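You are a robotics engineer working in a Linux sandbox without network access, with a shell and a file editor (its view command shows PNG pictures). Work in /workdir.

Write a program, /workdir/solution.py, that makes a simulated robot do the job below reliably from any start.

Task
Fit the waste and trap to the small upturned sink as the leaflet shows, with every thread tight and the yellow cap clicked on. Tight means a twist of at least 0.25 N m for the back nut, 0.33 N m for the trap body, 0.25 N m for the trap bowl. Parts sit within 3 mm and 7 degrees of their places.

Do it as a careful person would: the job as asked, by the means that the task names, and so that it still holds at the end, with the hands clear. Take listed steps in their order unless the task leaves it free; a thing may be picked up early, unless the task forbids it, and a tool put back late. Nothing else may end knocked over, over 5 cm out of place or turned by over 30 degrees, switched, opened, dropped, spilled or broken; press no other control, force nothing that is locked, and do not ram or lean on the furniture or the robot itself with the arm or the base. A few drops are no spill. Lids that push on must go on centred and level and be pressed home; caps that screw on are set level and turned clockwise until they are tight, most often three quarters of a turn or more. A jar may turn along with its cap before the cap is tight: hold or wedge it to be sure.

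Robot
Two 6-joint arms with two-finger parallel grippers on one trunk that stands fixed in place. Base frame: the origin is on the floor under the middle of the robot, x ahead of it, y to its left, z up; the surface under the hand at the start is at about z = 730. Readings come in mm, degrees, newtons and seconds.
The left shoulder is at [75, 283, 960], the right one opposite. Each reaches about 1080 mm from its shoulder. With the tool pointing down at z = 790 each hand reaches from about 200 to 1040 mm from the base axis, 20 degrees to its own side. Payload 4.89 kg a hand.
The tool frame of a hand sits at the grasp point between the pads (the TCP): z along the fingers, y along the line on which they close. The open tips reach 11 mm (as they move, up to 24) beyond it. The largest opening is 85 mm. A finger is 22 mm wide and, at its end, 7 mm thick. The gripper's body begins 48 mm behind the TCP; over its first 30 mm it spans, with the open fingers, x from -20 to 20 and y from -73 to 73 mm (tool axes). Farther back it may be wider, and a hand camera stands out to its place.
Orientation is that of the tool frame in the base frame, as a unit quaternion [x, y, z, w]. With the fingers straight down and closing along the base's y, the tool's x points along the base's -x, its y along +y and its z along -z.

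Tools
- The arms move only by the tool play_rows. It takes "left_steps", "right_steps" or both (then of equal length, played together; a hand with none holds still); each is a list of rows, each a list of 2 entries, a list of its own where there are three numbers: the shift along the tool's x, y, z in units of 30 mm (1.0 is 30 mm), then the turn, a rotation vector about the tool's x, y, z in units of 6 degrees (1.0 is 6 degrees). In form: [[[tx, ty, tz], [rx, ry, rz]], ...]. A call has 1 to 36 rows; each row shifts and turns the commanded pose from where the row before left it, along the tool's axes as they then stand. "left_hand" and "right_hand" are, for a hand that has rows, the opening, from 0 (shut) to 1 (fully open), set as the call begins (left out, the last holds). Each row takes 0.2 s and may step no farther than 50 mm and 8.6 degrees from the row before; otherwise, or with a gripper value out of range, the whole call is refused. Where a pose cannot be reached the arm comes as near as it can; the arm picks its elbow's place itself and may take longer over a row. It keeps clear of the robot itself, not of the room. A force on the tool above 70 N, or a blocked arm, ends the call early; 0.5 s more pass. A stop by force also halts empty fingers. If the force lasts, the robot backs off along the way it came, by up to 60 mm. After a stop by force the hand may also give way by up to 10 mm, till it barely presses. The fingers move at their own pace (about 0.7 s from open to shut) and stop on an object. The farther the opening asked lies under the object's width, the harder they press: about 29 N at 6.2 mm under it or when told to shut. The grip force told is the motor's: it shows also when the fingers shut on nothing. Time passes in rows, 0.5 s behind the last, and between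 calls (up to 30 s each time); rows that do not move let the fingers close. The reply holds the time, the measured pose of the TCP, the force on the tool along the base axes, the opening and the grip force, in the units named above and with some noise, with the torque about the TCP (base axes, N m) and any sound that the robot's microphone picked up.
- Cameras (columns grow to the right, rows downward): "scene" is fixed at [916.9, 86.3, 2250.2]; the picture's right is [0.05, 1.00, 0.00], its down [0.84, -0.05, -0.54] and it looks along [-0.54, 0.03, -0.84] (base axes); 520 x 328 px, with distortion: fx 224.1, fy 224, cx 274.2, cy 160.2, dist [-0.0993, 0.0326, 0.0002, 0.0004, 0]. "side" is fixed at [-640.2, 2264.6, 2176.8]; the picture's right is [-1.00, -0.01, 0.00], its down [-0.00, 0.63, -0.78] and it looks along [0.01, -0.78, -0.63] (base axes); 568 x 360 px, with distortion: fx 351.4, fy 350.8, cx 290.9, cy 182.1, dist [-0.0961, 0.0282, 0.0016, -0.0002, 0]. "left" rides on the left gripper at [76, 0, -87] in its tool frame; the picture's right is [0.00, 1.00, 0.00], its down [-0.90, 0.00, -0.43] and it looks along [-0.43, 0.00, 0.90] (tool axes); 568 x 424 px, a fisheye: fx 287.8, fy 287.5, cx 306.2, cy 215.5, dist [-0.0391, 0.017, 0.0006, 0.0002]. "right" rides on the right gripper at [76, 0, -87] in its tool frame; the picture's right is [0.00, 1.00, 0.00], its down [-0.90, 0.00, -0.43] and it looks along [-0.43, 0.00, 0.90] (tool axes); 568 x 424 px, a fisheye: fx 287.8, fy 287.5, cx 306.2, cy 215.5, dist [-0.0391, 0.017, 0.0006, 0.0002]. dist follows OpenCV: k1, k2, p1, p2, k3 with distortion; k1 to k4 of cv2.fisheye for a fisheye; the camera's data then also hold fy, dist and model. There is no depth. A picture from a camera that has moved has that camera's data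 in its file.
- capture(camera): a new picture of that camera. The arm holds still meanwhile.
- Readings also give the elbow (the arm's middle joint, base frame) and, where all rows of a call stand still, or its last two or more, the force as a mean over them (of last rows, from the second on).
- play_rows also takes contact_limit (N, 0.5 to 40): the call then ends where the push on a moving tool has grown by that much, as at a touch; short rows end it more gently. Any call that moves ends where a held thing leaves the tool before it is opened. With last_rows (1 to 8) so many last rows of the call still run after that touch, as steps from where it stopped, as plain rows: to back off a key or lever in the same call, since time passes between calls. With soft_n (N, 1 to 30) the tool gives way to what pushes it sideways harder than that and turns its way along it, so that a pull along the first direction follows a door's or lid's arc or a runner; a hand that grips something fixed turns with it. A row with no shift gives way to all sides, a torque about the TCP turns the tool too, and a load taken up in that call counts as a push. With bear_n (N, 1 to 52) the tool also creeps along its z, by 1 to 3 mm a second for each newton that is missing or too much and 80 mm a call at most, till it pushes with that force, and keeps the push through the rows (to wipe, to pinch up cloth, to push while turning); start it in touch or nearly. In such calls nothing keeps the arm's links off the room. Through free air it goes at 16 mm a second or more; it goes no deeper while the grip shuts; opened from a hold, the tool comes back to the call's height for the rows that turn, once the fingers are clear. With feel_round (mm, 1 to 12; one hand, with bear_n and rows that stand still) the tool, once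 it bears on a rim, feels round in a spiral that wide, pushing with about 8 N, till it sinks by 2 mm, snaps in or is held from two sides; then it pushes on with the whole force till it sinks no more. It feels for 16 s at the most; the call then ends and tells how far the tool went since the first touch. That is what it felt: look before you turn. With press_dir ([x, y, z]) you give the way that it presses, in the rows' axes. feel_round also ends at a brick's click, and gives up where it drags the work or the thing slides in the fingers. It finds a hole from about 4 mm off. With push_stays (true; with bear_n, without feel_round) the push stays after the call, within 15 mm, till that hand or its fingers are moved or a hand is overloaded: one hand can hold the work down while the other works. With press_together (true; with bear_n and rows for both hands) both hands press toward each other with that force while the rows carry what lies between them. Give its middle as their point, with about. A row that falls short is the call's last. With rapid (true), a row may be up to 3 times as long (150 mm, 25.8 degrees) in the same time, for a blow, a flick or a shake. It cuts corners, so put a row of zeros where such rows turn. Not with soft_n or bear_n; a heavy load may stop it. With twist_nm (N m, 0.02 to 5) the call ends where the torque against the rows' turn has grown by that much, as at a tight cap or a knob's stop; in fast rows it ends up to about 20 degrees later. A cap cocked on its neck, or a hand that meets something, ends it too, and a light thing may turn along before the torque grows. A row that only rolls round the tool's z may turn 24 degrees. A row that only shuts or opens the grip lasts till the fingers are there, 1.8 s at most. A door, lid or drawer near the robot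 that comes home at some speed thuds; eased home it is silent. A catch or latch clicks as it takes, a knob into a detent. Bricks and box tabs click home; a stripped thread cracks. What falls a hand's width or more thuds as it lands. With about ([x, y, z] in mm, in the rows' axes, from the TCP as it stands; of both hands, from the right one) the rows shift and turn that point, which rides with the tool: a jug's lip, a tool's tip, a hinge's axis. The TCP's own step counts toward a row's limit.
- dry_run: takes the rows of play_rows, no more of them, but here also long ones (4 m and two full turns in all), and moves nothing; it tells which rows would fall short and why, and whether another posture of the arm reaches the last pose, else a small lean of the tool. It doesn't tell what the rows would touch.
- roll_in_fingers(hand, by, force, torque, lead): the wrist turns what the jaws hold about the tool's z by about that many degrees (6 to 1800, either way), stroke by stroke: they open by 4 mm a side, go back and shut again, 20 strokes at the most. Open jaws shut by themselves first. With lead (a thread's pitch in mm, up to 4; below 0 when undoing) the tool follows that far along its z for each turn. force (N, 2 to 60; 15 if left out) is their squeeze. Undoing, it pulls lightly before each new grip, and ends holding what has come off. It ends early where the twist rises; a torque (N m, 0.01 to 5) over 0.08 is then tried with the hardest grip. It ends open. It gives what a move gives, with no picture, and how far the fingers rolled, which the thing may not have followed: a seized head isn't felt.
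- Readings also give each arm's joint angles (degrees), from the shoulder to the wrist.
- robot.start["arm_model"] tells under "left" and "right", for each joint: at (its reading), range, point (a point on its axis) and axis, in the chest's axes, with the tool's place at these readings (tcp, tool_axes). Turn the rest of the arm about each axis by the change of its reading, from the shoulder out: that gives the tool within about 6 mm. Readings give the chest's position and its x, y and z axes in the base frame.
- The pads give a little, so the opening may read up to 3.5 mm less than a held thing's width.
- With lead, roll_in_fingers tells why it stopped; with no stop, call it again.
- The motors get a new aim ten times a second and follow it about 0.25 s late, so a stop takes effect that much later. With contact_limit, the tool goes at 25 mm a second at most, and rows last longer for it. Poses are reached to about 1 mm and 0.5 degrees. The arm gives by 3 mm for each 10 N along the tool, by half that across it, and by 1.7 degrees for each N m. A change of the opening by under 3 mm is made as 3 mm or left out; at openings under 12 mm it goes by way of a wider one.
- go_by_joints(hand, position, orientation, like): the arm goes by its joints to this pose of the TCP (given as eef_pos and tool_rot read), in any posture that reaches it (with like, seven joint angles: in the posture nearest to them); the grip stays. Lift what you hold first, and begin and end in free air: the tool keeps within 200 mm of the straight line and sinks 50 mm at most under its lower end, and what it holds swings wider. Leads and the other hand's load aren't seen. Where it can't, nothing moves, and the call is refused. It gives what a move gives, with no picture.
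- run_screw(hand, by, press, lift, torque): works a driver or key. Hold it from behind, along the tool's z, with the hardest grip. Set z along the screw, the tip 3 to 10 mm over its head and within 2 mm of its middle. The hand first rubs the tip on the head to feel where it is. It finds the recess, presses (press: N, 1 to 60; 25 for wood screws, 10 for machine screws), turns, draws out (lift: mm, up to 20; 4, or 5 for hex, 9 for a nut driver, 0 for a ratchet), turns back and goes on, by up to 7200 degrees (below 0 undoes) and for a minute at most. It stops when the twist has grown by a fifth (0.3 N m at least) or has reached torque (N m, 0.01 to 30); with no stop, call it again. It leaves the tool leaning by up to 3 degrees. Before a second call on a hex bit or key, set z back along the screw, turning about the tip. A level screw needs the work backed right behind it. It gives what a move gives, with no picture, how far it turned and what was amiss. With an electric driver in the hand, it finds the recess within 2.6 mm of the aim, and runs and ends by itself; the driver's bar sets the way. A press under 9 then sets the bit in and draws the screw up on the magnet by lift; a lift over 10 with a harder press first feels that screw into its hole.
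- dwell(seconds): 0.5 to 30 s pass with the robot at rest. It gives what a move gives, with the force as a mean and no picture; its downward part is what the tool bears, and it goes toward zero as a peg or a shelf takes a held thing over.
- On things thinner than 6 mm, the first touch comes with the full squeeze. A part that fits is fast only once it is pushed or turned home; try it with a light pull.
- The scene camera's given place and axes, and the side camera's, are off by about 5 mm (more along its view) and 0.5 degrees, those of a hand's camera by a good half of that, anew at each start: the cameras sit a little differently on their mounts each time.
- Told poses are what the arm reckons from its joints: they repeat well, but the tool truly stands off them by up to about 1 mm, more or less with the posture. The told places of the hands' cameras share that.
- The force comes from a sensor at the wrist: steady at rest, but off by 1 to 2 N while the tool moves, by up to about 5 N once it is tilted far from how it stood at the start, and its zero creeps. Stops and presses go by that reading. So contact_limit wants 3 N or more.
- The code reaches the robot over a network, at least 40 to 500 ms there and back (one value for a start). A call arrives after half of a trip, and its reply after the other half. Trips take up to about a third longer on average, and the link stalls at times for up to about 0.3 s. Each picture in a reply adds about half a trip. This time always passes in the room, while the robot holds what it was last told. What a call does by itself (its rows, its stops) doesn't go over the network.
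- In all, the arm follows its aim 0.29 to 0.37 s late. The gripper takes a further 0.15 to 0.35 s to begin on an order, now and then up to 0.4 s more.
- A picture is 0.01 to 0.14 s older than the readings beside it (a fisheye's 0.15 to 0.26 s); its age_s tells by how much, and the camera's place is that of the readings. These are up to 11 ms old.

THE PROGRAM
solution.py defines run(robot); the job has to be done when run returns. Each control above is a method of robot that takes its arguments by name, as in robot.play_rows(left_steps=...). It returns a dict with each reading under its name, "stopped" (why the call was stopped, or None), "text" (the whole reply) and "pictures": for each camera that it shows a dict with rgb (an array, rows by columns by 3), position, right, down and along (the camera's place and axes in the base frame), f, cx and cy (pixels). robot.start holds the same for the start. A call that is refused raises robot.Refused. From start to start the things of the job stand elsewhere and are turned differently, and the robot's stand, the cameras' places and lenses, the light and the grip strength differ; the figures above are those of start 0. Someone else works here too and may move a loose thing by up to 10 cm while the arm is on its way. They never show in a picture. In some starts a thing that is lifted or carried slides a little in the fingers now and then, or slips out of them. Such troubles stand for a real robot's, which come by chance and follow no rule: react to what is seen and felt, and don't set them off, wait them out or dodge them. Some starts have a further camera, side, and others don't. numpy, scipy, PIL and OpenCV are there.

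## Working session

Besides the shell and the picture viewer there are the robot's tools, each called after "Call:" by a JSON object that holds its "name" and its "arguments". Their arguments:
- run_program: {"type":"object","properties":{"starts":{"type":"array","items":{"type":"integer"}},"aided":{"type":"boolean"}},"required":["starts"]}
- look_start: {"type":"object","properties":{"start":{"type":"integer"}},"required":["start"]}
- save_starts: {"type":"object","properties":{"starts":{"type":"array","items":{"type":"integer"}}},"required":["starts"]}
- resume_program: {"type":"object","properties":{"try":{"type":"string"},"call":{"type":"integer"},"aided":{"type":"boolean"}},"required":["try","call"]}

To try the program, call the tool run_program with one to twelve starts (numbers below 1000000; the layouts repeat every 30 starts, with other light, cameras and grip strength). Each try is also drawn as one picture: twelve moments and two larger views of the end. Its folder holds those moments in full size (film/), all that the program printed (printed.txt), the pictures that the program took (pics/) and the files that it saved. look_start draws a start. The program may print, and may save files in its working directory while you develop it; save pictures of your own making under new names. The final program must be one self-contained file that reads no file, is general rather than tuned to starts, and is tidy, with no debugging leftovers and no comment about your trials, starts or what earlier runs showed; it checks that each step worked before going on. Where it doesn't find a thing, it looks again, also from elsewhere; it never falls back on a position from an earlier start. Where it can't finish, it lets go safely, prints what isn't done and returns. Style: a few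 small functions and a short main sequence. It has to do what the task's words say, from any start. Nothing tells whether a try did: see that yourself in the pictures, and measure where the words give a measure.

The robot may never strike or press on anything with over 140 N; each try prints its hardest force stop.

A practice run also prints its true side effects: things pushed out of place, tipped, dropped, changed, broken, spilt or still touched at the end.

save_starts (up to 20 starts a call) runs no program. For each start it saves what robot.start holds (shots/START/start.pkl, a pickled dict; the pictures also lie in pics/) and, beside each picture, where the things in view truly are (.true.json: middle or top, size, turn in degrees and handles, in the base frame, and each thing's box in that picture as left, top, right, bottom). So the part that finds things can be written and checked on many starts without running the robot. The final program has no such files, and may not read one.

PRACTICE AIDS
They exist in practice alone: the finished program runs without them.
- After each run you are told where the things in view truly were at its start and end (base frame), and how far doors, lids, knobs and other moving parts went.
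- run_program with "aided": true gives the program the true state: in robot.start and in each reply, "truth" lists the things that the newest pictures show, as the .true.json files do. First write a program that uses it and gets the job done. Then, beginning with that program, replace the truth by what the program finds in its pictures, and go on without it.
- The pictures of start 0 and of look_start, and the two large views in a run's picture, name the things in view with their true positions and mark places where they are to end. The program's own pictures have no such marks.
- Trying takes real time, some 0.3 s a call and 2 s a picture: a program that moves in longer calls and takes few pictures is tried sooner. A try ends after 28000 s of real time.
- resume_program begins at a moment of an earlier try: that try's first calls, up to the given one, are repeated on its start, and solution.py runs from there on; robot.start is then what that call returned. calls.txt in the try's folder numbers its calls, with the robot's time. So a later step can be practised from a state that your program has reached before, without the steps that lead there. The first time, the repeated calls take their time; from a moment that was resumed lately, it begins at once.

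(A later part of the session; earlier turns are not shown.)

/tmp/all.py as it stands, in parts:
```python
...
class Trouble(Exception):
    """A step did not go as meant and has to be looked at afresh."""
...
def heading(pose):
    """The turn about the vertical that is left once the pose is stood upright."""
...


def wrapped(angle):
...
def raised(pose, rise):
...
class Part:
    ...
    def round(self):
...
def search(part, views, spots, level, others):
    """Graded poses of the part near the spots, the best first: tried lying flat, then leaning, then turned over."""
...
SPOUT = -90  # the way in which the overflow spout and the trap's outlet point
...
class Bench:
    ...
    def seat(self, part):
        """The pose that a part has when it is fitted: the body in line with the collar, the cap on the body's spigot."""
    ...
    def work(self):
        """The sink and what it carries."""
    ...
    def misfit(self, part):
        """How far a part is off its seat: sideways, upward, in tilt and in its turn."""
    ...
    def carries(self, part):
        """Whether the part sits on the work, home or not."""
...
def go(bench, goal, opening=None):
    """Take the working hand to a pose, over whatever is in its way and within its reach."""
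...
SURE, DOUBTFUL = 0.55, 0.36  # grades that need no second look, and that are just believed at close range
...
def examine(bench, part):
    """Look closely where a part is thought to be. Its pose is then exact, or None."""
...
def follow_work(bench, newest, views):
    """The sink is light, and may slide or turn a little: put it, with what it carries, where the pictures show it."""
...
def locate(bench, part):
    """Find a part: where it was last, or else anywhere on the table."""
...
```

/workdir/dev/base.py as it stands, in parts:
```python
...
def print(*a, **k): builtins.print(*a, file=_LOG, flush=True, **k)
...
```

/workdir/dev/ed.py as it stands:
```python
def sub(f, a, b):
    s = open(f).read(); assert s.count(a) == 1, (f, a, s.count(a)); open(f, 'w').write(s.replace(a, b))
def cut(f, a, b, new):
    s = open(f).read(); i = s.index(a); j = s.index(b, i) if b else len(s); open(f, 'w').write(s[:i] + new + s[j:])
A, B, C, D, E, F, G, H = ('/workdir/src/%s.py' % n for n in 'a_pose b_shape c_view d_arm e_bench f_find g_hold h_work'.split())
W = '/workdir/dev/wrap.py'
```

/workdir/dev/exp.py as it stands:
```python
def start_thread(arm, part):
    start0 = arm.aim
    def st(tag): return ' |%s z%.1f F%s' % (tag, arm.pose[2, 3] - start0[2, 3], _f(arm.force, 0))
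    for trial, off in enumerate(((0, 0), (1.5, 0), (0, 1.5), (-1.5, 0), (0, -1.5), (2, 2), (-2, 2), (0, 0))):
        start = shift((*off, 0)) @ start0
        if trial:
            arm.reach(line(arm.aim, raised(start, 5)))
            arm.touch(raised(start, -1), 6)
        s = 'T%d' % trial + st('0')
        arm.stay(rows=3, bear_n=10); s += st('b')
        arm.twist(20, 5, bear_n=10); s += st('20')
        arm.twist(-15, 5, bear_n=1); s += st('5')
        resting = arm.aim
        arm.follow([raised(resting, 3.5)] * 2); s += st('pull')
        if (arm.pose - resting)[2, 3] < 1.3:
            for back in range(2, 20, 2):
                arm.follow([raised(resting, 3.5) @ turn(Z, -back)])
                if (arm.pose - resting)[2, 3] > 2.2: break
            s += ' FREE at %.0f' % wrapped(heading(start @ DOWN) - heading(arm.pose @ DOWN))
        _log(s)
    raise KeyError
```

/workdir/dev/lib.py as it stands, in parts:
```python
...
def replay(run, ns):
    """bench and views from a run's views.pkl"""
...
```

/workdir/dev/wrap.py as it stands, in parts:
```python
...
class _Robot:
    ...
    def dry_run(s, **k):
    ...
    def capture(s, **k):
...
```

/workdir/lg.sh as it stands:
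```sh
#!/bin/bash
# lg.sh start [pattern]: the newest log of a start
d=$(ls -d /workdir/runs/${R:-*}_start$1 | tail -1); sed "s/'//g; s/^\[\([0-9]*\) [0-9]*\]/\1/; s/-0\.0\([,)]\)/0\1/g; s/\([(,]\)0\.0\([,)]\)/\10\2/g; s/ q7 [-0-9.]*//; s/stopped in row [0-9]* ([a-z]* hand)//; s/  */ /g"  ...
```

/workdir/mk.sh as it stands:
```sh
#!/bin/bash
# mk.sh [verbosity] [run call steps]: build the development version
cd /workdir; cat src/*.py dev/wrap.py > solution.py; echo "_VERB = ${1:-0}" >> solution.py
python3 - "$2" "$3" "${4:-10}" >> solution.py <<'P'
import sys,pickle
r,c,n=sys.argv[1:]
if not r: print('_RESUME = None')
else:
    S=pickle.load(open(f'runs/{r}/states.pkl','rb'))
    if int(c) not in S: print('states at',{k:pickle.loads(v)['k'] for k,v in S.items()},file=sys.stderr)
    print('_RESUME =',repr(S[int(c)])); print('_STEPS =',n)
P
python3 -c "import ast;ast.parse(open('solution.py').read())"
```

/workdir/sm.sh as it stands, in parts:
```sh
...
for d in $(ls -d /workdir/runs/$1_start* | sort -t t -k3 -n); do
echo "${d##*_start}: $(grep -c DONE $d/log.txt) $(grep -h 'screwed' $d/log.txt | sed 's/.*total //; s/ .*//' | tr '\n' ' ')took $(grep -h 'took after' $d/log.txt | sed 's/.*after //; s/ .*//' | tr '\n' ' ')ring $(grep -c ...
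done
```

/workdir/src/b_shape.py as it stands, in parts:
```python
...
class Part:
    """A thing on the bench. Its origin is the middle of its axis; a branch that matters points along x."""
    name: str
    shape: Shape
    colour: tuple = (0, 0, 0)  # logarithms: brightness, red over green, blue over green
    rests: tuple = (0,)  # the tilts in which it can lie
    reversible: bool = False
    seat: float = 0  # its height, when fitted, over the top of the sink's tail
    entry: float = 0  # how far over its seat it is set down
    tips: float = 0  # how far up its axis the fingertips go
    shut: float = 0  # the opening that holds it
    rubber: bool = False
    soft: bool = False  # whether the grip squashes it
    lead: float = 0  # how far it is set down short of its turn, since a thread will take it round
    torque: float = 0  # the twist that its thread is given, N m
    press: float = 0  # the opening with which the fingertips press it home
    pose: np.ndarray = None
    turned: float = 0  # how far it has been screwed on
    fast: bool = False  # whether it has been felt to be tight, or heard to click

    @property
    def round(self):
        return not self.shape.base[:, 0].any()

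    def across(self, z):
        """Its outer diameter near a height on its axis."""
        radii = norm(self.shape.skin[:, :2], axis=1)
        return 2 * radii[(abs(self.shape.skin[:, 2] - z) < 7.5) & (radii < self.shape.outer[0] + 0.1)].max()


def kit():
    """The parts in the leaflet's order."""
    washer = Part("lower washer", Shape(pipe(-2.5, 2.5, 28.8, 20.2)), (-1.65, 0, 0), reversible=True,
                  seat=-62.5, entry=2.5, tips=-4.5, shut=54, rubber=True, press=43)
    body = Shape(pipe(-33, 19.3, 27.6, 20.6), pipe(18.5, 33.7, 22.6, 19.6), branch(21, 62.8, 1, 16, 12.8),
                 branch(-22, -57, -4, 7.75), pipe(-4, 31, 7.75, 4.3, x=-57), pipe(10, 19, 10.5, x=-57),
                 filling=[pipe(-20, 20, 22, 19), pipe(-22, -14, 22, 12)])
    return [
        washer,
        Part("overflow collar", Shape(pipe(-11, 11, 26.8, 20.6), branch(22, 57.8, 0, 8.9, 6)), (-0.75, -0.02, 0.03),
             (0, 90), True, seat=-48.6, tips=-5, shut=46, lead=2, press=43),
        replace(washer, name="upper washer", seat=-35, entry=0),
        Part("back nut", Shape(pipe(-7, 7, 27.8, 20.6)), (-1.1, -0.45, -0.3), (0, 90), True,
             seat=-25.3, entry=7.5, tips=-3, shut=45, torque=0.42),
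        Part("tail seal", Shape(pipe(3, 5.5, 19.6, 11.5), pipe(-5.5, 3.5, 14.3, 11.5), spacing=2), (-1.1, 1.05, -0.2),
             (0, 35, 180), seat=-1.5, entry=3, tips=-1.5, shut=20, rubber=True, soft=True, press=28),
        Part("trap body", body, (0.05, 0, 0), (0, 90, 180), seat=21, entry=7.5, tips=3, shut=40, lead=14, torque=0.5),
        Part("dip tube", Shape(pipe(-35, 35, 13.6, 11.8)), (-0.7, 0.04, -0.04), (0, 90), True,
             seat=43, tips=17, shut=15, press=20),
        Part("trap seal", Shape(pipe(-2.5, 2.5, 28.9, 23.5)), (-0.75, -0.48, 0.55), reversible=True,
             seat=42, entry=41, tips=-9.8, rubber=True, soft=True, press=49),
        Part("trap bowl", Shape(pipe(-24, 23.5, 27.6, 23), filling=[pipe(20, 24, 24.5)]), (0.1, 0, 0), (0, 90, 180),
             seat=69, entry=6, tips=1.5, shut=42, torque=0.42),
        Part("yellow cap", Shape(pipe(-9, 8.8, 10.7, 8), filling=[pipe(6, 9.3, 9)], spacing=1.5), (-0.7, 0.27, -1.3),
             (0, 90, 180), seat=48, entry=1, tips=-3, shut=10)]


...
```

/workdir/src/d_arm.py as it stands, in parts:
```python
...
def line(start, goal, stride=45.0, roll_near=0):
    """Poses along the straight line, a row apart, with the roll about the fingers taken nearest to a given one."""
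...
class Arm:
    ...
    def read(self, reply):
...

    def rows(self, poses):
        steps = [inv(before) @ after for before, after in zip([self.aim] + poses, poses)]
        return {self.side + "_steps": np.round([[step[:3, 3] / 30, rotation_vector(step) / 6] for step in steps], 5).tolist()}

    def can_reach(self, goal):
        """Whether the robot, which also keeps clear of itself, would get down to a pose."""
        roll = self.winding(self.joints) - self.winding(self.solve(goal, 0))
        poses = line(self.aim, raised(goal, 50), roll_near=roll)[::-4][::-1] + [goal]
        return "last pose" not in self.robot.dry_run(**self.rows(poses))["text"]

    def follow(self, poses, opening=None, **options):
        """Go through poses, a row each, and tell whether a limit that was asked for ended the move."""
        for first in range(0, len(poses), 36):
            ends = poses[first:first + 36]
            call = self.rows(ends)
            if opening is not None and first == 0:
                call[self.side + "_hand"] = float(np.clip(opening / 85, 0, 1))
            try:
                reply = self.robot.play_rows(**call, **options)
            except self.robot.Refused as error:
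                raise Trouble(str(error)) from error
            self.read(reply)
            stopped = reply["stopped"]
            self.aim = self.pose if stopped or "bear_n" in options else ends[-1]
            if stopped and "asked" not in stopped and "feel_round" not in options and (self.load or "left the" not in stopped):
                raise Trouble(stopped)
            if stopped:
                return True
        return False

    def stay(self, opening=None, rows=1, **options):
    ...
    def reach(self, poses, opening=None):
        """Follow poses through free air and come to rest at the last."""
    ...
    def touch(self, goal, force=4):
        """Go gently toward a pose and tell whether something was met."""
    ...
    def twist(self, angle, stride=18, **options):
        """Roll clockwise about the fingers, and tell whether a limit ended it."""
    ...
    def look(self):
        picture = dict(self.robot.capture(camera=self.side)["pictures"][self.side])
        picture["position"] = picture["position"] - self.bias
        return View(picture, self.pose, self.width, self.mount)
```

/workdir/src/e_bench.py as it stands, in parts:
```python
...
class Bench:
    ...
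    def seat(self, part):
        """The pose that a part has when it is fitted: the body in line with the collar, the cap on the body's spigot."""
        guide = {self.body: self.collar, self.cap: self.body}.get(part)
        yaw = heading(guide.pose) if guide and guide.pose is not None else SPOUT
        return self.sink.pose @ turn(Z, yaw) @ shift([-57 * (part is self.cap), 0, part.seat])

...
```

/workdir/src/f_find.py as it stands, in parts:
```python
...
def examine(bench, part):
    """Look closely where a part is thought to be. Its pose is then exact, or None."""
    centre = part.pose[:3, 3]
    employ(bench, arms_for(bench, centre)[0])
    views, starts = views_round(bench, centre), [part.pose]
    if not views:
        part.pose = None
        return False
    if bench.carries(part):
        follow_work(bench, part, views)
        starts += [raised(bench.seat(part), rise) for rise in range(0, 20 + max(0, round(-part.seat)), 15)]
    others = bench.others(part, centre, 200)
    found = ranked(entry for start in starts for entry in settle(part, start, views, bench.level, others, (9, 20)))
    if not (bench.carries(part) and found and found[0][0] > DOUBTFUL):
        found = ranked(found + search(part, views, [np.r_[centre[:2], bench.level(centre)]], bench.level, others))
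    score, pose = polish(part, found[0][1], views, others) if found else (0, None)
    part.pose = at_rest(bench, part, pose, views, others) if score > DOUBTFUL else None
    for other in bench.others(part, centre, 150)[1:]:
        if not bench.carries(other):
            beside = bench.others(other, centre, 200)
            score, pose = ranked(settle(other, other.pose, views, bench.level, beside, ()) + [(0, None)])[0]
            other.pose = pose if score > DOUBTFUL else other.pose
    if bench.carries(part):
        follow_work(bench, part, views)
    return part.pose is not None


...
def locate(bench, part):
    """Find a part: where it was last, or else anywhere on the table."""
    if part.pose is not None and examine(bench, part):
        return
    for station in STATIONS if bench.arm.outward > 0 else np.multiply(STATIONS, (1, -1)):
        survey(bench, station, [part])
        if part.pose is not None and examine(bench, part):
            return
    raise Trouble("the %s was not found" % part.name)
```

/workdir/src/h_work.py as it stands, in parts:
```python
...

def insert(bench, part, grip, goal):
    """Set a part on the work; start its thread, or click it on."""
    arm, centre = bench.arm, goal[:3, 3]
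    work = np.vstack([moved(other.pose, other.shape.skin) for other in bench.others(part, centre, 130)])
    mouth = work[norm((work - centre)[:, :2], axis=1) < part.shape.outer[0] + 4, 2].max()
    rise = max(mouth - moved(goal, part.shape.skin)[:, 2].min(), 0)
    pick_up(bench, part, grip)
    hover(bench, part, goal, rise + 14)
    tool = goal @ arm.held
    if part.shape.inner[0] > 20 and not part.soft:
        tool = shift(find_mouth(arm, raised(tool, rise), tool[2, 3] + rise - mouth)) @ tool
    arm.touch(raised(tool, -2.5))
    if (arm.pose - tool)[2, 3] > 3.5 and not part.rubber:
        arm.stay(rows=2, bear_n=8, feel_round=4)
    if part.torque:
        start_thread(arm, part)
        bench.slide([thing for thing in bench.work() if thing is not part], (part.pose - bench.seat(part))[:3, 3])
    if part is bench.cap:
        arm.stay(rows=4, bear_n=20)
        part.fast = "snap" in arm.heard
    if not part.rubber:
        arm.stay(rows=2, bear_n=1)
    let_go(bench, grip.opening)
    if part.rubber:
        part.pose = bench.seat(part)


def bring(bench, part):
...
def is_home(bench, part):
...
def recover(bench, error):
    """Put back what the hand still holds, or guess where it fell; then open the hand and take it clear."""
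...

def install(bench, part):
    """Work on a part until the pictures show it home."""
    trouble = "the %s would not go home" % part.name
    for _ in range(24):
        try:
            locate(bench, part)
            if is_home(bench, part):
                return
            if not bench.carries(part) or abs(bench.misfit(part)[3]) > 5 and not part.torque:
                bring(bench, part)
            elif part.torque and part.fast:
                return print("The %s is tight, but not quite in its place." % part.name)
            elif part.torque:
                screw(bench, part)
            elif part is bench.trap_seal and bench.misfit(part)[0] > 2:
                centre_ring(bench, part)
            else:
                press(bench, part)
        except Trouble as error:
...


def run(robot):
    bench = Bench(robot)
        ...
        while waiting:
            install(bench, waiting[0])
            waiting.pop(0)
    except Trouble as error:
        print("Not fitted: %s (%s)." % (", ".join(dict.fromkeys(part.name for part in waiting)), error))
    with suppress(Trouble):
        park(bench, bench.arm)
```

```bash
cd /workdir/dev; python3 - <<'E'
from ed import *
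cut(H,"def start_thread(","def insert(",'''def start_thread(arm, part):
    """Turn the held part till a light pull shows that its thread has taken.

    A thread ends three turns after it takes. So the part is turned most of the way back for the pull:
    if it took late, it comes off and is started again.
    """
    start = arm.aim
    for _ in range(8):
        arm.stay(rows=3, bear_n=10)
        arm.twist(20, 5, bear_n=10)
        arm.twist(-16, 5, bear_n=2)
        resting = arm.aim
        arm.follow([raised(resting, 3)] * 2)
        if (arm.pose - resting)[2, 3] < 1.3:
            arm.follow([resting])
            part.turned = 45
            return arm.twist(41, bear_n=8)
        arm.reach(line(arm.aim, raised(start, 5)))
        arm.touch(raised(start, -1), 6)
    raise Trouble("the thread of the %s did not take" % part.name)


''')
sub(E,'''        """The pose that a part has when it is fitted: the body in line with the collar, the cap on the body's spigot."""
        guide = {self.body: self.collar, self.cap: self.body}.get(part)
        yaw = heading(guide.pose) if guide and guide.pose is not None else SPOUT
''','''        """The pose that a part has when it is fitted. A collar that is well off its way tells the body that the sink has turned."""
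        guide = {self.body: self.collar, self.cap: self.body}.get(part)
        turned = wrapped(heading(guide.pose) - SPOUT) if guide and guide.pose is not None else 0
        yaw = SPOUT + turned * (min(1, abs(turned) / 15) if part is self.body else 1)
''')
sub(B,"shut=46, lead=2,","shut=46, lead=3,")
sub(B,"lead=14, torque","lead=16, torque")
E
cd ..; R=063 ./lg.sh 67 | awk '/DONE dip tube/{f=1} f' | awk '/DONE trap seal/{exit} 1' | grep -v 'work moved' | cut -c1-125 | sed 's/examine trap seal/ex/'
```

```text
491 == DONE dip tube
497 ex v115 0.53 (100.1,-185.2,-130.5) t0 err(0.1,-0.5,0.9) tt0 
499 plan leaning_goals open 73 room 2.9 tilt 0 yaw -30 -> (115,-194,-121) tilt 0 yaw -30 room 6.7
507 unseated (114.7,-193.8,-128.5) t0 err(1.8,-1.0,1.9) tt19
513 ex v119 0.51 (113.0,-193.2,-128.6) t16 err(0,-0.5,1.8) tt19 
515 plan seat_goals open 22 room 3.7 tilt 0 yaw 62 -> (1,1,83) tilt 0 yaw 90 room 5.4
521 picked w 7.2 (113.9,-193.1,-104.0) t16 err(1.9,-0.3,0.4) tt12
523 in hand v120 w 6.7 slid (0,0.0,0) (0,0,0.0) (0.8,0.8,102.2) t16 err(1.8,-0.4,-0.4) tt12
524 letting go (0.7,1.2,81.3) t16 err(1.7,0,-0.4) tt11 w 6.7
532 ex v123 0.50 (-7.8,4.4,51.9) t19 err(0.3,-0.8,0.3) tt24 mis(6.8,9.9,18.6,0)
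535 centred tube (-3.0,-0.7,43.0) t0 err(-1.0,-0.9,0.4) tt0
541 ex v126 0.59 (-4.0,1.6,52.7) t20 err(0.1,-0.6,1.1) tt20 mis(2.2,10.7,20.3,0)
544 centred tube (-2.9,-0.7,43.0) t0 err(-0.9,-1.0,0.4) tt0
550 ex v129 0.58 (-4.0,1.6,52.9) t20 err(0.1,-0.7,1.2) tt20 mis(2.3,10.9,19.6,0)
553 centred tube (-2.8,-0.6,43.0) t0 err(-0.7,-0.9,0.4) tt0
559 ex v132 0.57 (-4.1,1.6,53.0) t20 err(0,-0.6,1.3) tt20 mis(2.3,11.0,19.8,0)
562 centred tube (-2.9,-0.6,43.0) t0 err(-0.9,-0.9,0.4) tt0
568 ex v135 0.58 (-4.1,1.9,52.8) t20 err(0,-0.4,1.1) tt20 mis(2.3,10.8,20.0,0)
571 centred tube (-2.9,-0.4,43.0) t0 err(-0.9,-0.7,0.4) tt0
577 ex v138 0.59 (-3.9,1.7,53.2) t19 err(0.1,-0.6,1.5) tt19 mis(2.2,11.2,18.6,0)
580 centred tube (-2.9,-0.6,43.0) t0 err(-0.8,-0.9,0.4) tt0
586 ex v141 0.58 (-3.8,1.7,52.9) t18 err(0.3,-0.6,1.3) tt19 mis(2.1,10.9,18.1,0)
589 centred tube (-2.8,-0.5,43.0) t0 err(-0.7,-0.8,0.4) tt0
595 ex v144 0.57 (-4.0,1.5,52.8) t19 err(0.1,-0.8,1.2) tt19 mis(2.1,10.8,19.3,0)
598 centred tube (-3.0,-0.6,43.0) t0 err(-0.9,-0.9,0.4) tt0
604 ex v147 0.55 (-3.2,1.1,51.4) t19 err(-0.2,-0.1,0.8) tt18 mis(1.4,9.4,19.0,0)
609 pressed False (-1.8,0.9,42.0) t0 err(4.2,-1.4,-9.6) tt23
615 ex v150 0.55 (-6.3,1.6,53.2) t23 err(-0.3,-0.7,1.6) tt23 mis(4.5,11.2,22.7,0)
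618 centred tube (-2.9,-0.6,43.0) t0 err(-0.8,-0.9,0.4) tt0
624 ex v153 0.57 (-4.5,0.7,52.4) t21 err(0.6,-0.6,0.7) tt21 mis(2.7,10.4,21.3,0)
627 centred tube (-2.7,-0.6,43.0) t0 err(-0.7,-0.9,0.4) tt0
633 ex v156 0.56 (-4.8,0.8,53.4) t21 err(0.2,-0.5,1.8) tt21 mis(2.7,11.4,20.9,0)
636 centred tube (-3.0,-0.6,43.0) t0 err(-1.0,-0.9,0.4) tt0
642 ex v159 0.56 (-4.6,0.9,53.0) t21 err(0.5,-0.4,1.3) tt21 mis(2.4,11.0,21.2,0)
645 centred tube (-3.1,-0.6,43.0) t0 err(-1.1,-0.8,0.4) tt0
651 ex v162 0.58 (-4.4,0.6,53.0) t20 err(0.7,-0.7,1.4) tt21 mis(2.3,11.0,19.9,0)
654 centred tube (-3.0,-0.7,43.0) t0 err(-0.9,-0.9,0.4) tt0
660 ex v165 0.55 (-4.5,0.7,53.3) t21 err(0.5,-0.6,1.7) tt21 mis(2.5,11.3,20.7,0)
663 centred tube (-2.9,-0.6,43.0) t0 err(-0.9,-0.9,0.4) tt0
669 ex v168 0.58 (-3.9,0.6,52.1) t18 err(0.1,-0.7,1.5) tt19 mis(1.9,10.1,18.5,0)
674 pressed False (-2.0,0.7,42.0) t0 err(0,0.4,0.4) tt0
680 ex v171 0.48 (-1.4,-0.2,42.0) t0 err(0.7,-0.4,0.4) tt0 mis(1.1,0,0.0,0)
```

```bash
cd /workdir; R=063 ./lg.sh 60 | awk '/DONE overflow/{f=1} f' | awk '/DONE upper/{exit} 1' | grep -v 'work moved' | cut -c1-125 | head -32;  R=063 ./lg.sh 60 'washer' 120 | head -6
```

```text
131 == DONE overflow collar
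137 examine upper washer v52 0.49 (-100.3,269.9,-130.5) t0 err(0.1,1.0,0.8) tt0 
139 plan seat_goals open 73 room 3.0 tilt 0 yaw 30 -> (-0,0,-35) tilt 0 yaw -30 room 3.0
145 picked w 57.9 (-100.5,270.2,-106.2) t0 err(-0.1,1.3,-1.0) tt2
148 in hand v54 w 57.9 slid (0.7,0,-1.5) (0,0,0) (0.4,0.5,16.7) t0 err(-0.2,0.6,0) tt2
159 bears (1.1,-2.7,4.7) (-0.13,0.02,0.04)
163 mouth (-0.3,-0.7)
164 letting go (-0.4,-0.4,-16.1) t0 err(-0.1,0.8,0.2) tt8 w 57.9
172 examine upper washer v57 0.35 NONE 
178 survey upper washer v58 none
185 survey upper washer v61 0.10 (-174.6,-226.7,-144.2) t30 err(-174.3,-225.6,-81.9) tt0
191 survey upper washer v64 0.08 (-143.6,-224.3,-122.5) t149 err(-143.2,-223.2,-60.2) tt0
197 survey upper washer v67 0.09 (97.9,-182.2,-127.5) t173 err(98.3,-181.1,-65.3) tt0
204 survey upper washer v70 0.13 (84.3,342.5,-146.8) t177 err(84.6,343.6,-84.5) tt0
211 survey upper washer v73 0.16 (220.7,-628.8,-124.3) t146 err(221.1,-627.7,-62.1) tt0
211 examine upper washer v75 0.00 NONE 
211 !! TROUBLE in locate the upper washer was not found w 85.1
219 survey upper washer v76 0.09 (-174.4,-229.0,-143.7) t151 err(-174.0,-227.9,-81.4) tt0
226 survey upper washer v79 0.10 (94.3,346.7,-148.7) t171 err(94.7,347.8,-86.4) tt0
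233 survey upper washer v82 0.10 (-141.2,-224.7,-123.5) t155 err(-140.8,-223.6,-61.3) tt0
239 survey upper washer v85 0.08 (99.2,-182.9,-129.7) t6 err(99.6,-181.7,-67.4) tt0
245 survey upper washer v88 0.09 (133.2,-640.6,-149.3) t167 err(133.5,-639.5,-87.0) tt0
252 survey upper washer v91 0.07 (240.2,638.6,-147.9) t156 err(240.6,639.7,-85.6) tt0
252 !! TROUBLE in locate the upper washer was not found w 85.1
260 survey upper washer v94 none
267 survey upper washer v97 0.07 (-217.8,-275.8,-153.0) t13 err(-217.5,-274.7,-90.8) tt0
273 survey upper washer v100 0.51 (0.2,-0.8,-33.5) t177 err(0.5,1.3,1.7) tt0
279 examine upper washer v105 0.41 (0.2,-0.4,-32.9) t1 err(0.5,1.7,2.4) tt0 mis(0.8,2.1,1.0,0)
285 examine upper washer v108 0.44 (0,-0.6,-35.0) t0 err(0.4,1.5,0.3) tt0 mis(1.0,0,0.0,0)
30 survey lower washer v12 0.62 (-100.2,186.9,-130.5) t3 err(0.2,3.0,0.7) tt0
30 survey upper washer v12 0.63 (-99.5,271.4,-129.3) t3 err(0.8,2.6,2.0) tt0
76 examine lower washer v36 0.46 (-100.1,185.0,-130.5) t0 err(0.3,1.1,0.8) tt0 
100 examine lower washer v41 0.41 (-0.2,-0.2,-62.5) t0 err(0.1,0.9,-0.2) tt0 mis(0.1,0,0.0,0)
100 == DONE lower washer
137 examine upper washer v52 0.49 (-100.3,269.9,-130.5) t0 err(0.1,1.0,0.8) tt0 
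```

```bash
cd /workdir; cat > dev/t34.py <<'E'
import re,glob
out=[]
for f in sorted(glob.glob('/workdir/runs/0[56][0-9]_start*/log.txt')):
    if int(f.split('/')[-2][:3])<58: continue
    seq=''
    for l in open(f):
        if 'examine trap seal' in l and 'mis' in l:
            m=re.search(r'mis\(([^)]*)\)',l).group(1).split(','); seq+=' %s/%d'%(m[0],float(m[2])) if float(m[1])>2 or float(m[2])>5 else ' ok'
        elif seq and 'centred' in l: seq+='c'
        elif seq and 'pressed' in l: seq+='P'
        elif 'DONE trap seal' in l: break
    if seq: print(f.split('start')[1][:-8],seq[:150])
E
python3 dev/t34.py
```

```text
10  7.9/23c 5.2/18c 3.3/20c 1.7/18P ok
12  ok
13  5.5/21c 1.2/16P ok
14  1.3/18P ok
15  3.7/21c 1.6/19P 1.6/18P 0.5/15P ok
4  3.4/18c ok
5  3.3/18c ok
6  2.1/18c 1.3/18P ok
11  3.2/20c 0.9/17P ok
16  1.9/18P ok
18  2.0/18c 1.6/16P ok
20  1.7/19P 4.7/21c 2.7/20c 1.8/20P 5.9/24c 3.4/19c 1.7/19P 1.2/18P 0.4/13P ok
21  6.4/23c 0.6/13P ok
22  3.4/21c 1.2/18P ok
25  3.7/17c ok
28  5.9/23c 0.9/9P ok
29  1.4/18P ok
60  0.9/21P ok
67  6.8/18c 2.2/20c 2.3/19c 2.3/19c 2.3/20c 2.2/18c 2.1/18c 2.1/19c 1.4/19P 4.5/22c 2.7/21c 2.7/20c 2.4/21c 2.3/19c 2.5/20c 1.9/18P ok
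68  6.1/23c 1.7/17P 1.7/17P ok
69  ok
75  2.3/19c 2.1/19c 1.7/17P 3.4/21c 1.7/19P 0.3/14P ok
77  4.0/22c 0.7/18P ok
79  5.6/21c 2.5/18c ok
83  ok
84  4.6/22c 0.5/12P ok
86  3.9/20c 1.1/12P ok
87  0.5/17P ok
88  0.3/15P 0.7/11P ok
```

```bash
cd /workdir; cat > dev/t35.py <<'E'
import re,glob,collections
from lib import *
import lib
from multiprocessing import Pool
S=collections.defaultdict(list); jobs=[]
for f in sorted(glob.glob('/workdir/runs/06[03]_start*/log.txt')):
    last=None
    for l in open(f):
        m=re.search(r'examine ([a-z ]*) v(\d+) ([0-9.]+) (.*)',l)
        if m:
            if 'NONE' not in l: S[m.group(1),'mis' in l].append(float(m.group(3)))
            last=(m.group(1),int(m.group(2)))
        if 'DONE' in l and '063' in f: jobs.append((f.split('/')[-2],)+last)
for k in sorted(S): print(k,np.sort(S[k])[:4],np.median(S[k]))
def job(j):
    run,name,n=j
    b,views,truth=replay(run,[n-2,n-1,n]); k=[p.name for p in b.parts].index(name)+1
    if k>9: return None
    p=b.parts[k]
    if b.carries(p): return None
    p.pose=b.seat(p); lib.views_round=lambda *a: views; lib.employ=lambda *a:None
    pol=lib.polish; got=[]
    def polish(*a): r=pol(*a); got.append(r); return r
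    lib.polish=polish; lib.examine(b,p); lib.polish=pol
    return p.name,round(got[0][0],2) if got else 0
F=collections.defaultdict(list)
for r in Pool(4).map(job,[j for j in jobs if j[0][-2:] in ('60','67','75','84','87','79')]):
    if r: F[r[0]].append(float(r[1]))
print(dict(F))
E
nproc; cd dev; time OMP_NUM_THREADS=1 python3 t35.py
```

```text
2
('back nut', False) [0.56 0.57 0.58 0.62] 0.705
('back nut', True) [0.5  0.51 0.51 0.52] 0.59
('dip tube', False) [0.46 0.48 0.49 0.5 ] 0.56
('dip tube', True) [0.39 0.39 0.4  0.4 ] 0.45
('lower washer', False) [0.46 0.49 0.55 0.56] 0.64
('lower washer', True) [0.41 0.42 0.44 0.45] 0.51
('overflow collar', False) [0.54 0.6  0.64 0.65] 0.69
('overflow collar', True) [0.51 0.52 0.58 0.59] 0.63
('tail seal', False) [0.55 0.58 0.59 0.61] 0.68
('tail seal', True) [0.48 0.52 0.57 0.59] 0.63
('trap body', False) [0.52 0.52 0.53 0.53] 0.58
('trap body', True) [0.49 0.5  0.5  0.5 ] 0.56
('trap bowl', False) [0.48 0.49 0.5  0.51] 0.57
('trap bowl', True) [0.59 0.59 0.6  0.61] 0.64
('trap seal', False) [0.48 0.48 0.49 0.49] 0.52
('trap seal', True) [0.45 0.45 0.45 0.46] 0.52
('upper washer', False) [0.49 0.55 0.55 0.57] 0.64
('upper washer', True) [0.4  0.41 0.41 0.44] 0.52
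('yellow cap', False) [0.44 0.44 0.47 0.47] 0.6
('yellow cap', True) [0.5  0.53 0.53 0.54] 0.595
{'overflow collar': [0.23, 0.19, 0.2, 0.22, 0.19, 0.22], 'upper washer': [0.2, 0.24, 0.19, 0.19, 0.25, 0.2], 'back nut': [0.05, 0.06, 0.06, 0.11, 0.1, 0.07], 'tail seal': [0.01, 0.01, 0.01, 0.01, 0.01, 0.01], 'trap body': [0.21, 0.24, 0.22, 0.22, 0.24, 0.21], 'dip tube': [0.24, 0.23, 0.22, 0.25, 0.22, 0.27], 'trap seal': [0.05, 0.05, 0.04, 0.04, 0.06, 0.05], 'trap bowl': [0.36, 0.36, 0.33, 0.36, 0.4, 0.36], 'yellow cap': [0.01, 0.03, 0.02, 0.02, 0.02, 0.01]}
real	1m20.494s
user	2m35.061s
sys	0m1.058s
```

```bash
cd /workdir/dev; python3 - <<'E'
from ed import *
sub(B,"    pose: np.ndarray = None\n","    shows: float = 0.3  # the least grade at which it is believed to be on the work\n    pose: np.ndarray = None\n")
sub(B,"shut=42, torque=0.42)","shut=42, torque=0.42, shows=0.46)")
sub(F,'''    if bench.carries(part):
        follow_work(bench, part, views)
        starts +=''','''    least = part.shows if bench.carries(part) else DOUBTFUL
    if bench.carries(part):
        follow_work(bench, part, views)
        starts +=''')
sub(F,"found and found[0][0] > DOUBTFUL):","found and found[0][0] > max(least, DOUBTFUL)):")
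sub(F,"others) if score > DOUBTFUL else None","others) if score > least else None")
sub(F,'''    """Find a part: where it was last, or else anywhere on the table."""''','''    """Find a part: where it was last, or else anywhere on the table or on the work."""''')
sub(F,'''    raise Trouble("the %s was not found" % part.name)''','''    part.pose = bench.seat(part)
    if not examine(bench, part):
        raise Trouble("the %s was not found" % part.name)''')
cut(H,"def install(","def run(",'''def next_step(bench, part, last):
    """What a part needs, as it is seen to lie; None once it is as far home as it will go."""
    aside, _, _, askew = bench.misfit(part)
    if is_home(bench, part):
        return None
    if not bench.carries(part) or abs(askew) > 5 and not part.torque:
        return bring
    if part.torque:
        return None if part.fast else screw
    return centre_ring if part is bench.trap_seal and aside > (3 if last is centre_ring else 1.5) else press


def install(bench, part):
    """Work on a part until the pictures show it home."""
    step, troubles = None, []
    for _ in range(24):
        try:
            locate(bench, part)
            step = next_step(bench, part, step)
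            if step is None:
                return
            step(bench, part)
        except Trouble as error:
            recover(bench, error)
            troubles.append(error)
            if len(troubles) == 9:
                raise
    raise Trouble("the %s would not go home" % part.name)


''')
sub(H,'''            install(bench, waiting[0])
            waiting.pop(0)
''','''            install(bench, waiting[0])
            if not is_home(bench, waiting[0]):
                print("The %s is tight, but not quite in its place." % waiting[0].name)
            waiting.pop(0)
''')
E
cd ..; R=063 ./lg.sh 87 | awk '/^2[67][0-9] /' | cut -c1-140; R=063 ./lg.sh 67 | awk '/^4[0-9][0-9] /' | grep -v 'work moved' | cut -c1-140 | head -20
```

```text
262 work moved (0.4,-0.1) err (0.3,0.5) sinkyaw -90 collar -91.2 true -94
262 work moved (0,0) err (0.3,0.4) sinkyaw -90 collar -94.8 true -94
262 examine back nut v68 0.55 (1.7,1.4,-25.3) t0 err(0.3,0.3,0.5) tt0 mis(0.1,0,0.0,0)
262 == DONE back nut
268 examine tail seal v71 0.67 (127.6,175.9,-136.5) t0 err(1.2,-0.2,1.3) tt0 
270 plan seat_goals open 54 room 8.5 tilt 0 yaw 2 -> (2,2,2) tilt 0 yaw -0 room 4.0
276 {} 4 (127.2,175.8,-89.2) F (0.4,0,-0.9) Tz 0.01 w 18.5 : the held t 
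276 !! TROUBLE in pick_up : the held thing left the tool; the commanded pose is now the measured one w 18.5
276 letting go (127.2,175.9,-110.2) t0 err(-0.2,8.8,27.6) tt0 w 18.5
403 screwed True total 1109 [0.06, 0.01, 0.06, 0.14, 0.11, 0.38, 0.5] Tz 0.50 (-0.6,0.5,20.8) t0 y-109 err(1.4,-0.3,0.2) tt0 ty-109
409 examine trap body v90 0.57 (-1.4,0.9,21.0) t0 y-109 err(0.5,0.2,0.4) tt0 ty-109 mis(0,0.0,0,-12.2)
409 == DONE trap body
415 examine dip tube v93 0.56 (186.3,-282.1,-136.6) t90 err(-0.6,-0.4,1.7) tt90 
415 plan seat_goals none
417 plan table_goals open 35 room 0.9 tilt 45 yaw -7 -> (10,-280,-107) tilt 45 yaw -0 room 4.9
421 !! TROUBLE in take_hold the fingers did not get to the dip tube w 35.5
429 examine dip tube v97 0.57 (186.5,-282.1,-137.1) t89 err(-0.5,-0.4,1.2) tt90 
429 plan seat_goals none
429 plan table_goals none
431 plan table_goals open 35 room 4.9 tilt 1 yaw -6 -> (10,-280,-128) tilt 0 yaw -0 room 4.9
437 picked w 27.6 (186.5,-282.1,-112.4) t90 err(-0.4,-1.3,0.9) tt90
440 in hand v99 w 27.6 slid (-0.2,0,-0.1) (0,0,-0.8) (10.2,-280.0,-113.0) t90 err(-0.7,-1.2,1.4) tt90
441 letting go (10.1,-279.6,-127.5) t90 err(-0.8,-0.9,0.8) tt90 w 27.6
449 examine dip tube v102 0.55 (10.6,-278.6,-126.2) t89 err(-0.4,0.1,2.1) tt90 
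449 plan seat_goals none
451 plan table_goals open 40 room 7.4 tilt 44 yaw -0 -> (-10,-280,-107) tilt 45 yaw -0 room 7.4
457 picked w 27.6 (10.6,-278.7,-100.5) t89 err(0.7,-0.9,2.8) tt90
460 in hand v104 w 27.6 slid (-0.3,0,0) (0,0,0.9) (-10.4,-279.5,-91.5) t0 err(-0.3,-0.8,-0.2) tt1
461 letting go (-9.7,-280.0,-107.0) t0 err(-0.6,-0.3,0.4) tt1 w 27.6
```

```bash
cd /workdir; cat src/c_view.py
```

```text
# ---------------------------------------------------------------- pictures

def sample(image, pixels):
    """The image's values at an array of (column, row) places."""
    if not pixels.size:
        return np.zeros(pixels.shape[:-1] + image.shape[2:])
    flat = pixels.reshape(len(pixels), -1, 2).astype(np.float32)
    values = cv2.remap(image, flat, None, cv2.INTER_LINEAR, borderMode=cv2.BORDER_REPLICATE)
    return values.reshape(pixels.shape[:-1] + image.shape[2:])


class View:
    """A picture of a hand's camera, with the pixels that the gripper leaves free."""

    def __init__(self, picture, hand, width, mount):
        self.lens, self.hand = picture, hand
        self.told = shift(picture["position"])
        self.told[:3, :3] = np.transpose([picture["right"], picture["down"], picture["along"]])
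        self.remount(mount)
        rgb = picture["rgb"].astype(np.float32)
        rows, columns = np.indices(rgb.shape[:2])
        free = (np.hypot(columns - picture["cx"], rows - picture["cy"]) < 1.01 * picture["f"]).astype(np.uint8)
        free[[0, -1]] = free[:, [0, -1]] = 0
        for block in hand_blocks(width)[:-3]:
            edges = (block[:, None, None] + block[:, None] * np.array([0, 1, 2])[:, None]) / np.array([1, 2, 3])[:, None]
            pixels = self.project(moved(hand, edges.reshape(-1, 3)))
            cv2.fillConvexPoly(free, cv2.convexHull(pixels.astype(np.int32)), 0)
        self.free = cv2.erode(free, np.ones((7, 7), np.uint8)).astype(np.float32)
        self.image = cv2.GaussianBlur(rgb, (0, 0), 0.7) / white_of(rgb[self.free > 0])
        slope = norm(self.image[:, 2:] - self.image[:, :-2], axis=2)
        self.grain = np.percentile(slope[self.free[:, 1:-1] > 0], 35) + 0.004
        logs = np.log(cv2.GaussianBlur(self.image, (0, 0), 0.8) + 0.03)
        self.colours = np.dstack([logs.mean(2), logs[..., 0] - logs[..., 1], logs[..., 2] - logs[..., 1]])
        self.strokes, self.likes = self.stroke_map(), {}

    def stroke_map(self):
        """Thin edges as cosine and sine of twice their normal's angle, then the free pixels and the edges' strength."""
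        across, down = (cv2.Sobel(self.image, -1, k, 1 - k) / 4 for k in (1, 0))
        doubled = np.dstack([(across ** 2 - down ** 2).sum(2), 2 * (across * down).sum(2)])
        doubled = cv2.GaussianBlur(doubled, (0, 0), 0.8)
        slope = np.sqrt(norm(doubled, axis=2))
        rise = np.maximum(slope - cv2.GaussianBlur(slope, (0, 0), 2.5) - 0.2 * self.grain, 0) ** 2
        strength = (rise / (rise + (0.6 * self.grain) ** 2) * self.free)[..., None]
        return cv2.GaussianBlur(np.dstack([unit(doubled) * strength, self.free, strength]).astype(np.float32), (0, 0), 1.7)

    def remount(self, mount):
        self.camera = self.told @ mount
        self.eye = self.camera[:3, 3]

    def project(self, points):
        x, y, z = (self.camera[:3, :3].T @ (points.reshape(-1, 3) - self.eye).T).astype(np.float32)
        lens, aside = self.lens, np.sqrt(x * x + y * y) + 1e-6
        angle = np.arctan2(aside, z)
        scale = angle * np.polyval(np.float32([*lens["dist"][::-1], 1]), np.minimum(angle, 1.3) ** 2) / aside
        pixels = np.stack([x * scale * lens["f"] + lens["cx"], y * scale * lens["fy"] + lens["cy"]], -1)
        return pixels.reshape(*points.shape[:-1], 2)

    def shows(self, points, pixels, others, skin=1.0):
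        seen = sample(self.free, pixels) > 0.9
        for other in others:
            back = inv(other.pose)
            seen &= ~other.shape.hides(moved(back, points), moved(back, self.eye), skin)
        return seen

    def likeness(self, part):
        """How much each pixel looks like the part's colour, from 0 to 1."""
        if part.colour not in self.likes:
            tint = norm(part.colour[1:])
            off = abs(self.colours - np.float32(part.colour))
            off[..., 0] = np.maximum(off[..., 0] - (0.6 if tint > 0.2 else 0.3), 0)
            self.likes[part.colour] = np.exp(-0.5 * off ** 2 @ np.float32([0.2, 0.15 + 0.12 * tint, 0.17 + 0.12 * tint]) ** -2)
        return self.likes[part.colour]

    def outline(self, shape, pose, others=()):
        """The shape's edges that show in this picture: points, pixels and normals in the picture."""
        points, tangents = shape.outline(moved(inv(pose), self.eye))
        points, tangents = moved(pose, points), tangents @ pose[:3, :3].T
        pixels = self.project(points)
        seen = np.flatnonzero(self.shows(points, pixels, others))
        cell = 0.85 * shape.spacing * self.lens["f"] / norm(pose[:3, 3] - self.eye)
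        seen = seen[np.unique(pixels[seen] // cell @ (1, 4096), return_index=True)[1]]
        normals = unit(self.project(points + tangents / 2) - pixels)[:, ::-1] * (1, -1)
        return points[seen], pixels[seen], normals[seen]

    def edges(self, pixels, normals, reach):
        """For each pixel, how far along its normal the likeliest edge lies, and how clear it is (0 to 1)."""
        steps = np.arange(-reach - 4, reach + 4.1, 0.5)
        line = pixels[:, None] + steps[:, None] * normals[:, None]
        along = normals[:, None, ::-1] * (1, -1)
        profile = sum(sample(self.image, line + side * along) for side in (-1.7, 0, 1.7)) / 3
        slope = norm(profile[:, 4:] - profile[:, :-4], axis=2)
        before, ridge, after = slope[:, 5:-7], slope[:, 6:-6], slope[:, 7:-5]
        rise = np.maximum(ridge - np.minimum(slope[:, :-12], slope[:, 12:]), 0) ** 2
        clear = rise / (rise + (2 * self.grain) ** 2) * ((ridge >= before) & (ridge > after))
        best = np.arange(len(pixels)), np.argmax(clear * rise ** 0.15 * np.exp(-2 * (steps[8:-8] / reach) ** 2), axis=1)
        fine = (after - before)[best] / np.maximum((2 * ridge - before - after)[best], 1e-6) / 4
        return steps[8:-8][best[1]] + np.clip(fine, -0.25, 0.25), clear[best]

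    def measure(self, shape, pose, reach, others=()):
        """Edge points, how each one's pixel moves with it, its miss in pixels, and its weight."""
        points, pixels, normals = self.outline(shape, pose, others)
        miss, clear = self.edges(pixels, normals, reach)
        pull = ((self.project(points[:, None] + np.eye(3) / 10) - pixels[:, None]) * normals[:, None]).sum(-1) * 10
        return points, pull, miss, clear / (1 + (3 * miss / reach) ** 2)


def white_of(colours):
    """The colour of the grey surfaces, which are the brighter of the least tinted pixels."""
    colours = colours[::7]
    tint = (colours.max(1) - colours.min(1)) / (colours.max(1) + 1)
    plain = colours[(tint < 0.33) & (colours[:, 1] > 0.5 * np.percentile(colours[:, 1], 90))]
    return np.median(plain if len(plain) > 100 else colours, axis=0) + 1


def fit(shape, pose, views, slack=(10, 10, 10, 20, 20, 20), reaches=(8, 6, 4, 3, 2, 2), others=(), frame=DOWN):
    """Move a shape until its edges lie on those of the pictures; slack is how far it may be off in the frame's axes."""
    axes = np.kron(np.eye(2), frame[:3, :3])
    change, stiffness = np.zeros(6), axes / np.square(slack) @ axes.T
    for reach in reaches:
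        points, pull, miss, weight = map(np.concatenate, zip(*(view.measure(shape, pose, reach, others) for view in views)))
        jacobian = np.hstack([pull, np.radians(cross(points - pose[:3, 3], pull))])
        weighted = jacobian.T * weight / reach ** 2
        step = np.linalg.solve(weighted @ jacobian + stiffness, weighted @ miss - stiffness @ change)
        change += step
        pose = shift(step[:3]) @ turn(step[3:], 1, pose[:3, 3]) @ pose
    return pose


def calibrate(shape, pose, views):
    """The camera's true seat on its mount, and the shape's pose, from several views of an upright shape."""
    mount, change = np.eye(4), np.zeros(9)
    stiffness = np.diag(1 / np.square([30, 30, 30, 3, 3, 3, 0.3, 0.3, 0.3]))
    for reach in (14, 10, 8, 6, 4, 3, 2, 2, 2):
        matrix, vector = stiffness.copy(), -stiffness @ change
        for view in views:
            points, pull, miss, weight = view.measure(shape, pose, reach)
            axes = view.camera[:3, :3]
            jacobian = np.hstack([pull, -pull @ axes, -np.radians(cross(points - view.eye, pull)) @ axes])
            weighted = jacobian.T * weight / reach ** 2
            matrix, vector = matrix + weighted @ jacobian, vector + weighted @ miss
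        step = np.linalg.solve(matrix, vector)
        change += step
        pose, mount = shift(step[:3]) @ pose, mount @ shift(step[3:6]) @ turn(step[6:], 1)
        for view in views:
            view.remount(mount)
    return mount, pose


# ---------------------------------------------------------------- finding

STEP = 3.0


def grade(part, pose, views, others=()):
    """How well a pose explains the pictures, from 0 to 1: by edges in all directions, and by colour."""
    core, likes, shown, due = moved(pose, part.shape.core), [], 0, 12
    for view in views:
        _, pixels, normals = view.outline(part.shape, pose, others)
        miss, clear = view.edges(pixels, normals, 3)
        shown += math.sqrt(abs(np.linalg.det(normals.T * (clear / (1 + miss ** 2)) @ normals)))
        due += math.sqrt(abs(np.linalg.det(normals.T @ normals)))
        pixels = view.project(core)
        likes += list(sample(view.likeness(part), pixels)[view.shows(core, pixels, others)])
    likes = sorted(likes)[len(likes) // 4:]
    return shown / due * math.sqrt(sum(likes) / (len(likes) + 2))


def resting_turns(part):
    """Poses over the origin in which the part rests on the plane z = 0."""
    for tilt in part.rests:
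        spins = (0,) if part.round or tilt % 180 == 0 else (-90, 90)
        full = 180 if part.reversible and part.round else 360
        yaws = (0,) if part.round and tilt % 180 == 0 else range(0, full, 12 if part.shape.radius > 30 else 30)
        for yaw, spin in product(yaws, spins):
            pose = turn(Z, yaw) @ turn(Y, tilt) @ turn(Z, spin)
            yield shift(-Z * moved(pose, part.shape.skin)[:, 2].min()) @ pose


def lattice(low, high, step=STEP):
    xs, ys = np.meshgrid(*(np.arange(a, b + step / 2, step) for a, b in zip(low[:2], high[:2])), indexing="ij")
    return np.dstack([xs, ys, 0 * xs])


def likely_spots(part, views, places, others, count):
    """The places of a lattice round which most curved edges of the part's colour show."""
    points = (places + Z * min(part.shape.length[0] / 2, 25)).reshape(-1, 3)
    size = 2 * round(min(part.shape.radius + 4, 42) / STEP) + 1
    disc = cv2.getStructuringElement(cv2.MORPH_ELLIPSE, (size, size)).astype(float)
    total, seen = 0, 0.3 * disc.sum()
    for view in views:
        pixels = view.project(points)
        like = view.likeness(part)
        strokes = view.strokes * cv2.dilate(cv2.blur(like, (3, 3)), np.ones((7, 7)))[..., None]
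        shown = view.shows(points, pixels, others, skin=-4)
        layers = np.c_[sample(strokes, pixels), sample(like, pixels), shown] * shown[:, None]
        sums = cv2.filter2D(layers.reshape(*places.shape[:2], -1), -1, disc, borderType=cv2.BORDER_CONSTANT)
        curved = sums[..., 3] - norm(sums[..., :2], axis=2)
        total = total + (curved + 0.02 * sums[..., 4]) * np.sqrt(abs(sums[..., 4]) / disc.sum())
        seen = seen + sums[..., 5]
    heat = cv2.GaussianBlur(total / seen, (0, 0), size / 6)
    spots, floor = [], 0.2 * heat.max()
    while len(spots) < count and heat.max() > floor:
        spots.append(places[np.unravel_index(heat.argmax(), heat.shape)])
        heat[norm((places - spots[-1])[..., :2], axis=2) < 36] = 0
    return spots


def best_shift(part, pose, shifts, views, others):
    """The shift of a pose that lays its outline best on the pictures' edges: its score and the pose."""
    edges, likes, seen = 0, 0, 20
    for view in views:
        points, _, normals = (values[::2] for values in view.outline(part.shape, pose, others))
        strokes = sample(view.strokes, view.project(points + shifts[:, None]))
        edges = edges + strokes[..., 0] @ (normals ** 2 @ (1, -1)) + strokes[..., 1] @ (2 * normals.prod(1))
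        core = moved(pose, part.shape.core[::1 + len(part.shape.core) // 16])
        likes = likes + sample(view.likeness(part), view.project(core + shifts[:, None])).mean(1) * strokes[..., 2].sum(1)
        seen = seen + strokes[..., 2].sum(1)
    scores = edges / seen * np.sqrt(likes / seen)
    return scores.max(), shift(shifts[scores.argmax()]) @ pose


def settle(part, pose, views, level, others, leans):
    """Fit a pose and the best of its leaning neighbours; the graded poses that are possible."""
    shifts = np.array(list(product(range(-9, 10, 3), range(-9, 10, 3), range(-9, 13, 3))), float)
    tipped = [turn(turn(Z, yaw + lean)[:3, 0], lean, pose[:3, 3]) @ pose for lean in leans for yaw in range(0, 360, 45)]
    starts = [start for _, start in ranked(best_shift(part, one, shifts, views, others) for one in tipped)[:3]]
    fitted = [fit(part.shape, start, views, others=others) for start in [pose] + starts]
    return [(grade(part, one, views, others), one) for one in fitted if plausible(part, one, level, others)]


def search(part, views, spots, level, others):
    """Graded poses of the part near the spots, the best first: tried lying flat, then leaning, then turned over."""
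    flat = []
    for spot in spots:
        shifts = lattice([-27] * 2, [27] * 2).reshape(-1, 3)
        shifts[:, 2] = level(spot + shifts) - spot[2]
        rough = ranked(best_shift(part, shift(spot) @ rest, shifts, views, others) for rest in resting_turns(part))
        kinds = [round(pose[2, 2], 1) for _, pose in rough]
        flat += [(grade(part, fit(part.shape, pose, views, others=others), views, others), pose)
                 for k, (_, pose) in enumerate(rough) if k < 4 or kinds[k] not in kinds[:k]]
    flat = ranked(flat)[:10]
    found = [entry for score, pose in flat if score > 0.3 * flat[0][0]
             for entry in settle(part, pose, views, level, others, (16, 30))]
    for change in (turn(X, 180), turn(Z, 180), np.eye(4)) if found else ():
        found += settle(part, ranked(found)[0][1] @ change, views, level, others, (9,))
    return ranked(found)


def polish(part, pose, views, others):
    """Fit again from close by, since an edge can be taken for its neighbour."""
    starts = [shift(step) @ pose for step in np.r_[np.eye(3), -np.eye(3)] * 2.5]
    fitted = [pose] + [fit(part.shape, start, views, reaches=(3, 3, 2, 2), others=others) for start in starts]
    return ranked((grade(part, one, views, others), one) for one in fitted)[0]


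def plausible(part, pose, level, others):
    """Whether the part would neither float nor sink into something."""
    skin = moved(pose, part.shape.skin)
    gap = (skin[:, 2] - level(skin)).min()
    nearest = min(other.shape.distance(moved(inv(other.pose), np.r_[skin, moved(pose, part.shape.core)])).min() for other in others)
    taken = any(other.shape is part.shape and norm((other.pose - pose)[:3, 3]) < 10 for other in others)
    return not taken and gap > -10 and min(gap, nearest + 8) < 14 and nearest > -3.2
```

```bash
cd /workdir/dev; python3 - <<'E'
from ed import *
sub(D,'''    def rows(self, poses):''','''    def call(self, control, **arguments):
        try:
            return control(**arguments)
        except self.robot.Refused as error:
            raise Trouble(str(error)) from error

    def rows(self, poses):''')
sub(D,'self.robot.dry_run(**self.rows(poses))["text"]','self.call(self.robot.dry_run, **self.rows(poses))["text"]')
cut(D,"            call = self.rows(ends)","            self.read(reply)",'''            grip = {} if opening is None or first else {self.side + "_hand": float(np.clip(opening / 85, 0, 1))}
            reply = self.call(self.robot.play_rows, **self.rows(ends), **grip, **options)
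''')
sub(D,'dict(self.robot.capture(camera=self.side)["pictures"][self.side])','dict(self.call(self.robot.capture, camera=self.side)["pictures"][self.side])')
E
cd ..; sed -n '/def follow/,/def stay/p' src/d_arm.py; ./mk.sh 0; python3 -m pyflakes /tmp/all.py 2>/dev/null | head
```

```text
    def follow(self, poses, opening=None, **options):
        """Go through poses, a row each, and tell whether a limit that was asked for ended the move."""
        for first in range(0, len(poses), 36):
            ends = poses[first:first + 36]
            grip = {} if opening is None or first else {self.side + "_hand": float(np.clip(opening / 85, 0, 1))}
            reply = self.call(self.robot.play_rows, **self.rows(ends), **grip, **options)
            self.read(reply)
            stopped = reply["stopped"]
            self.aim = self.pose if stopped or "bear_n" in options else ends[-1]
            if stopped and "asked" not in stopped and "feel_round" not in options and (self.load or "left the" not in stopped):
                raise Trouble(stopped)
            if stopped:
                return True
        return False

    def stay(self, opening=None, rows=1, **options):
```

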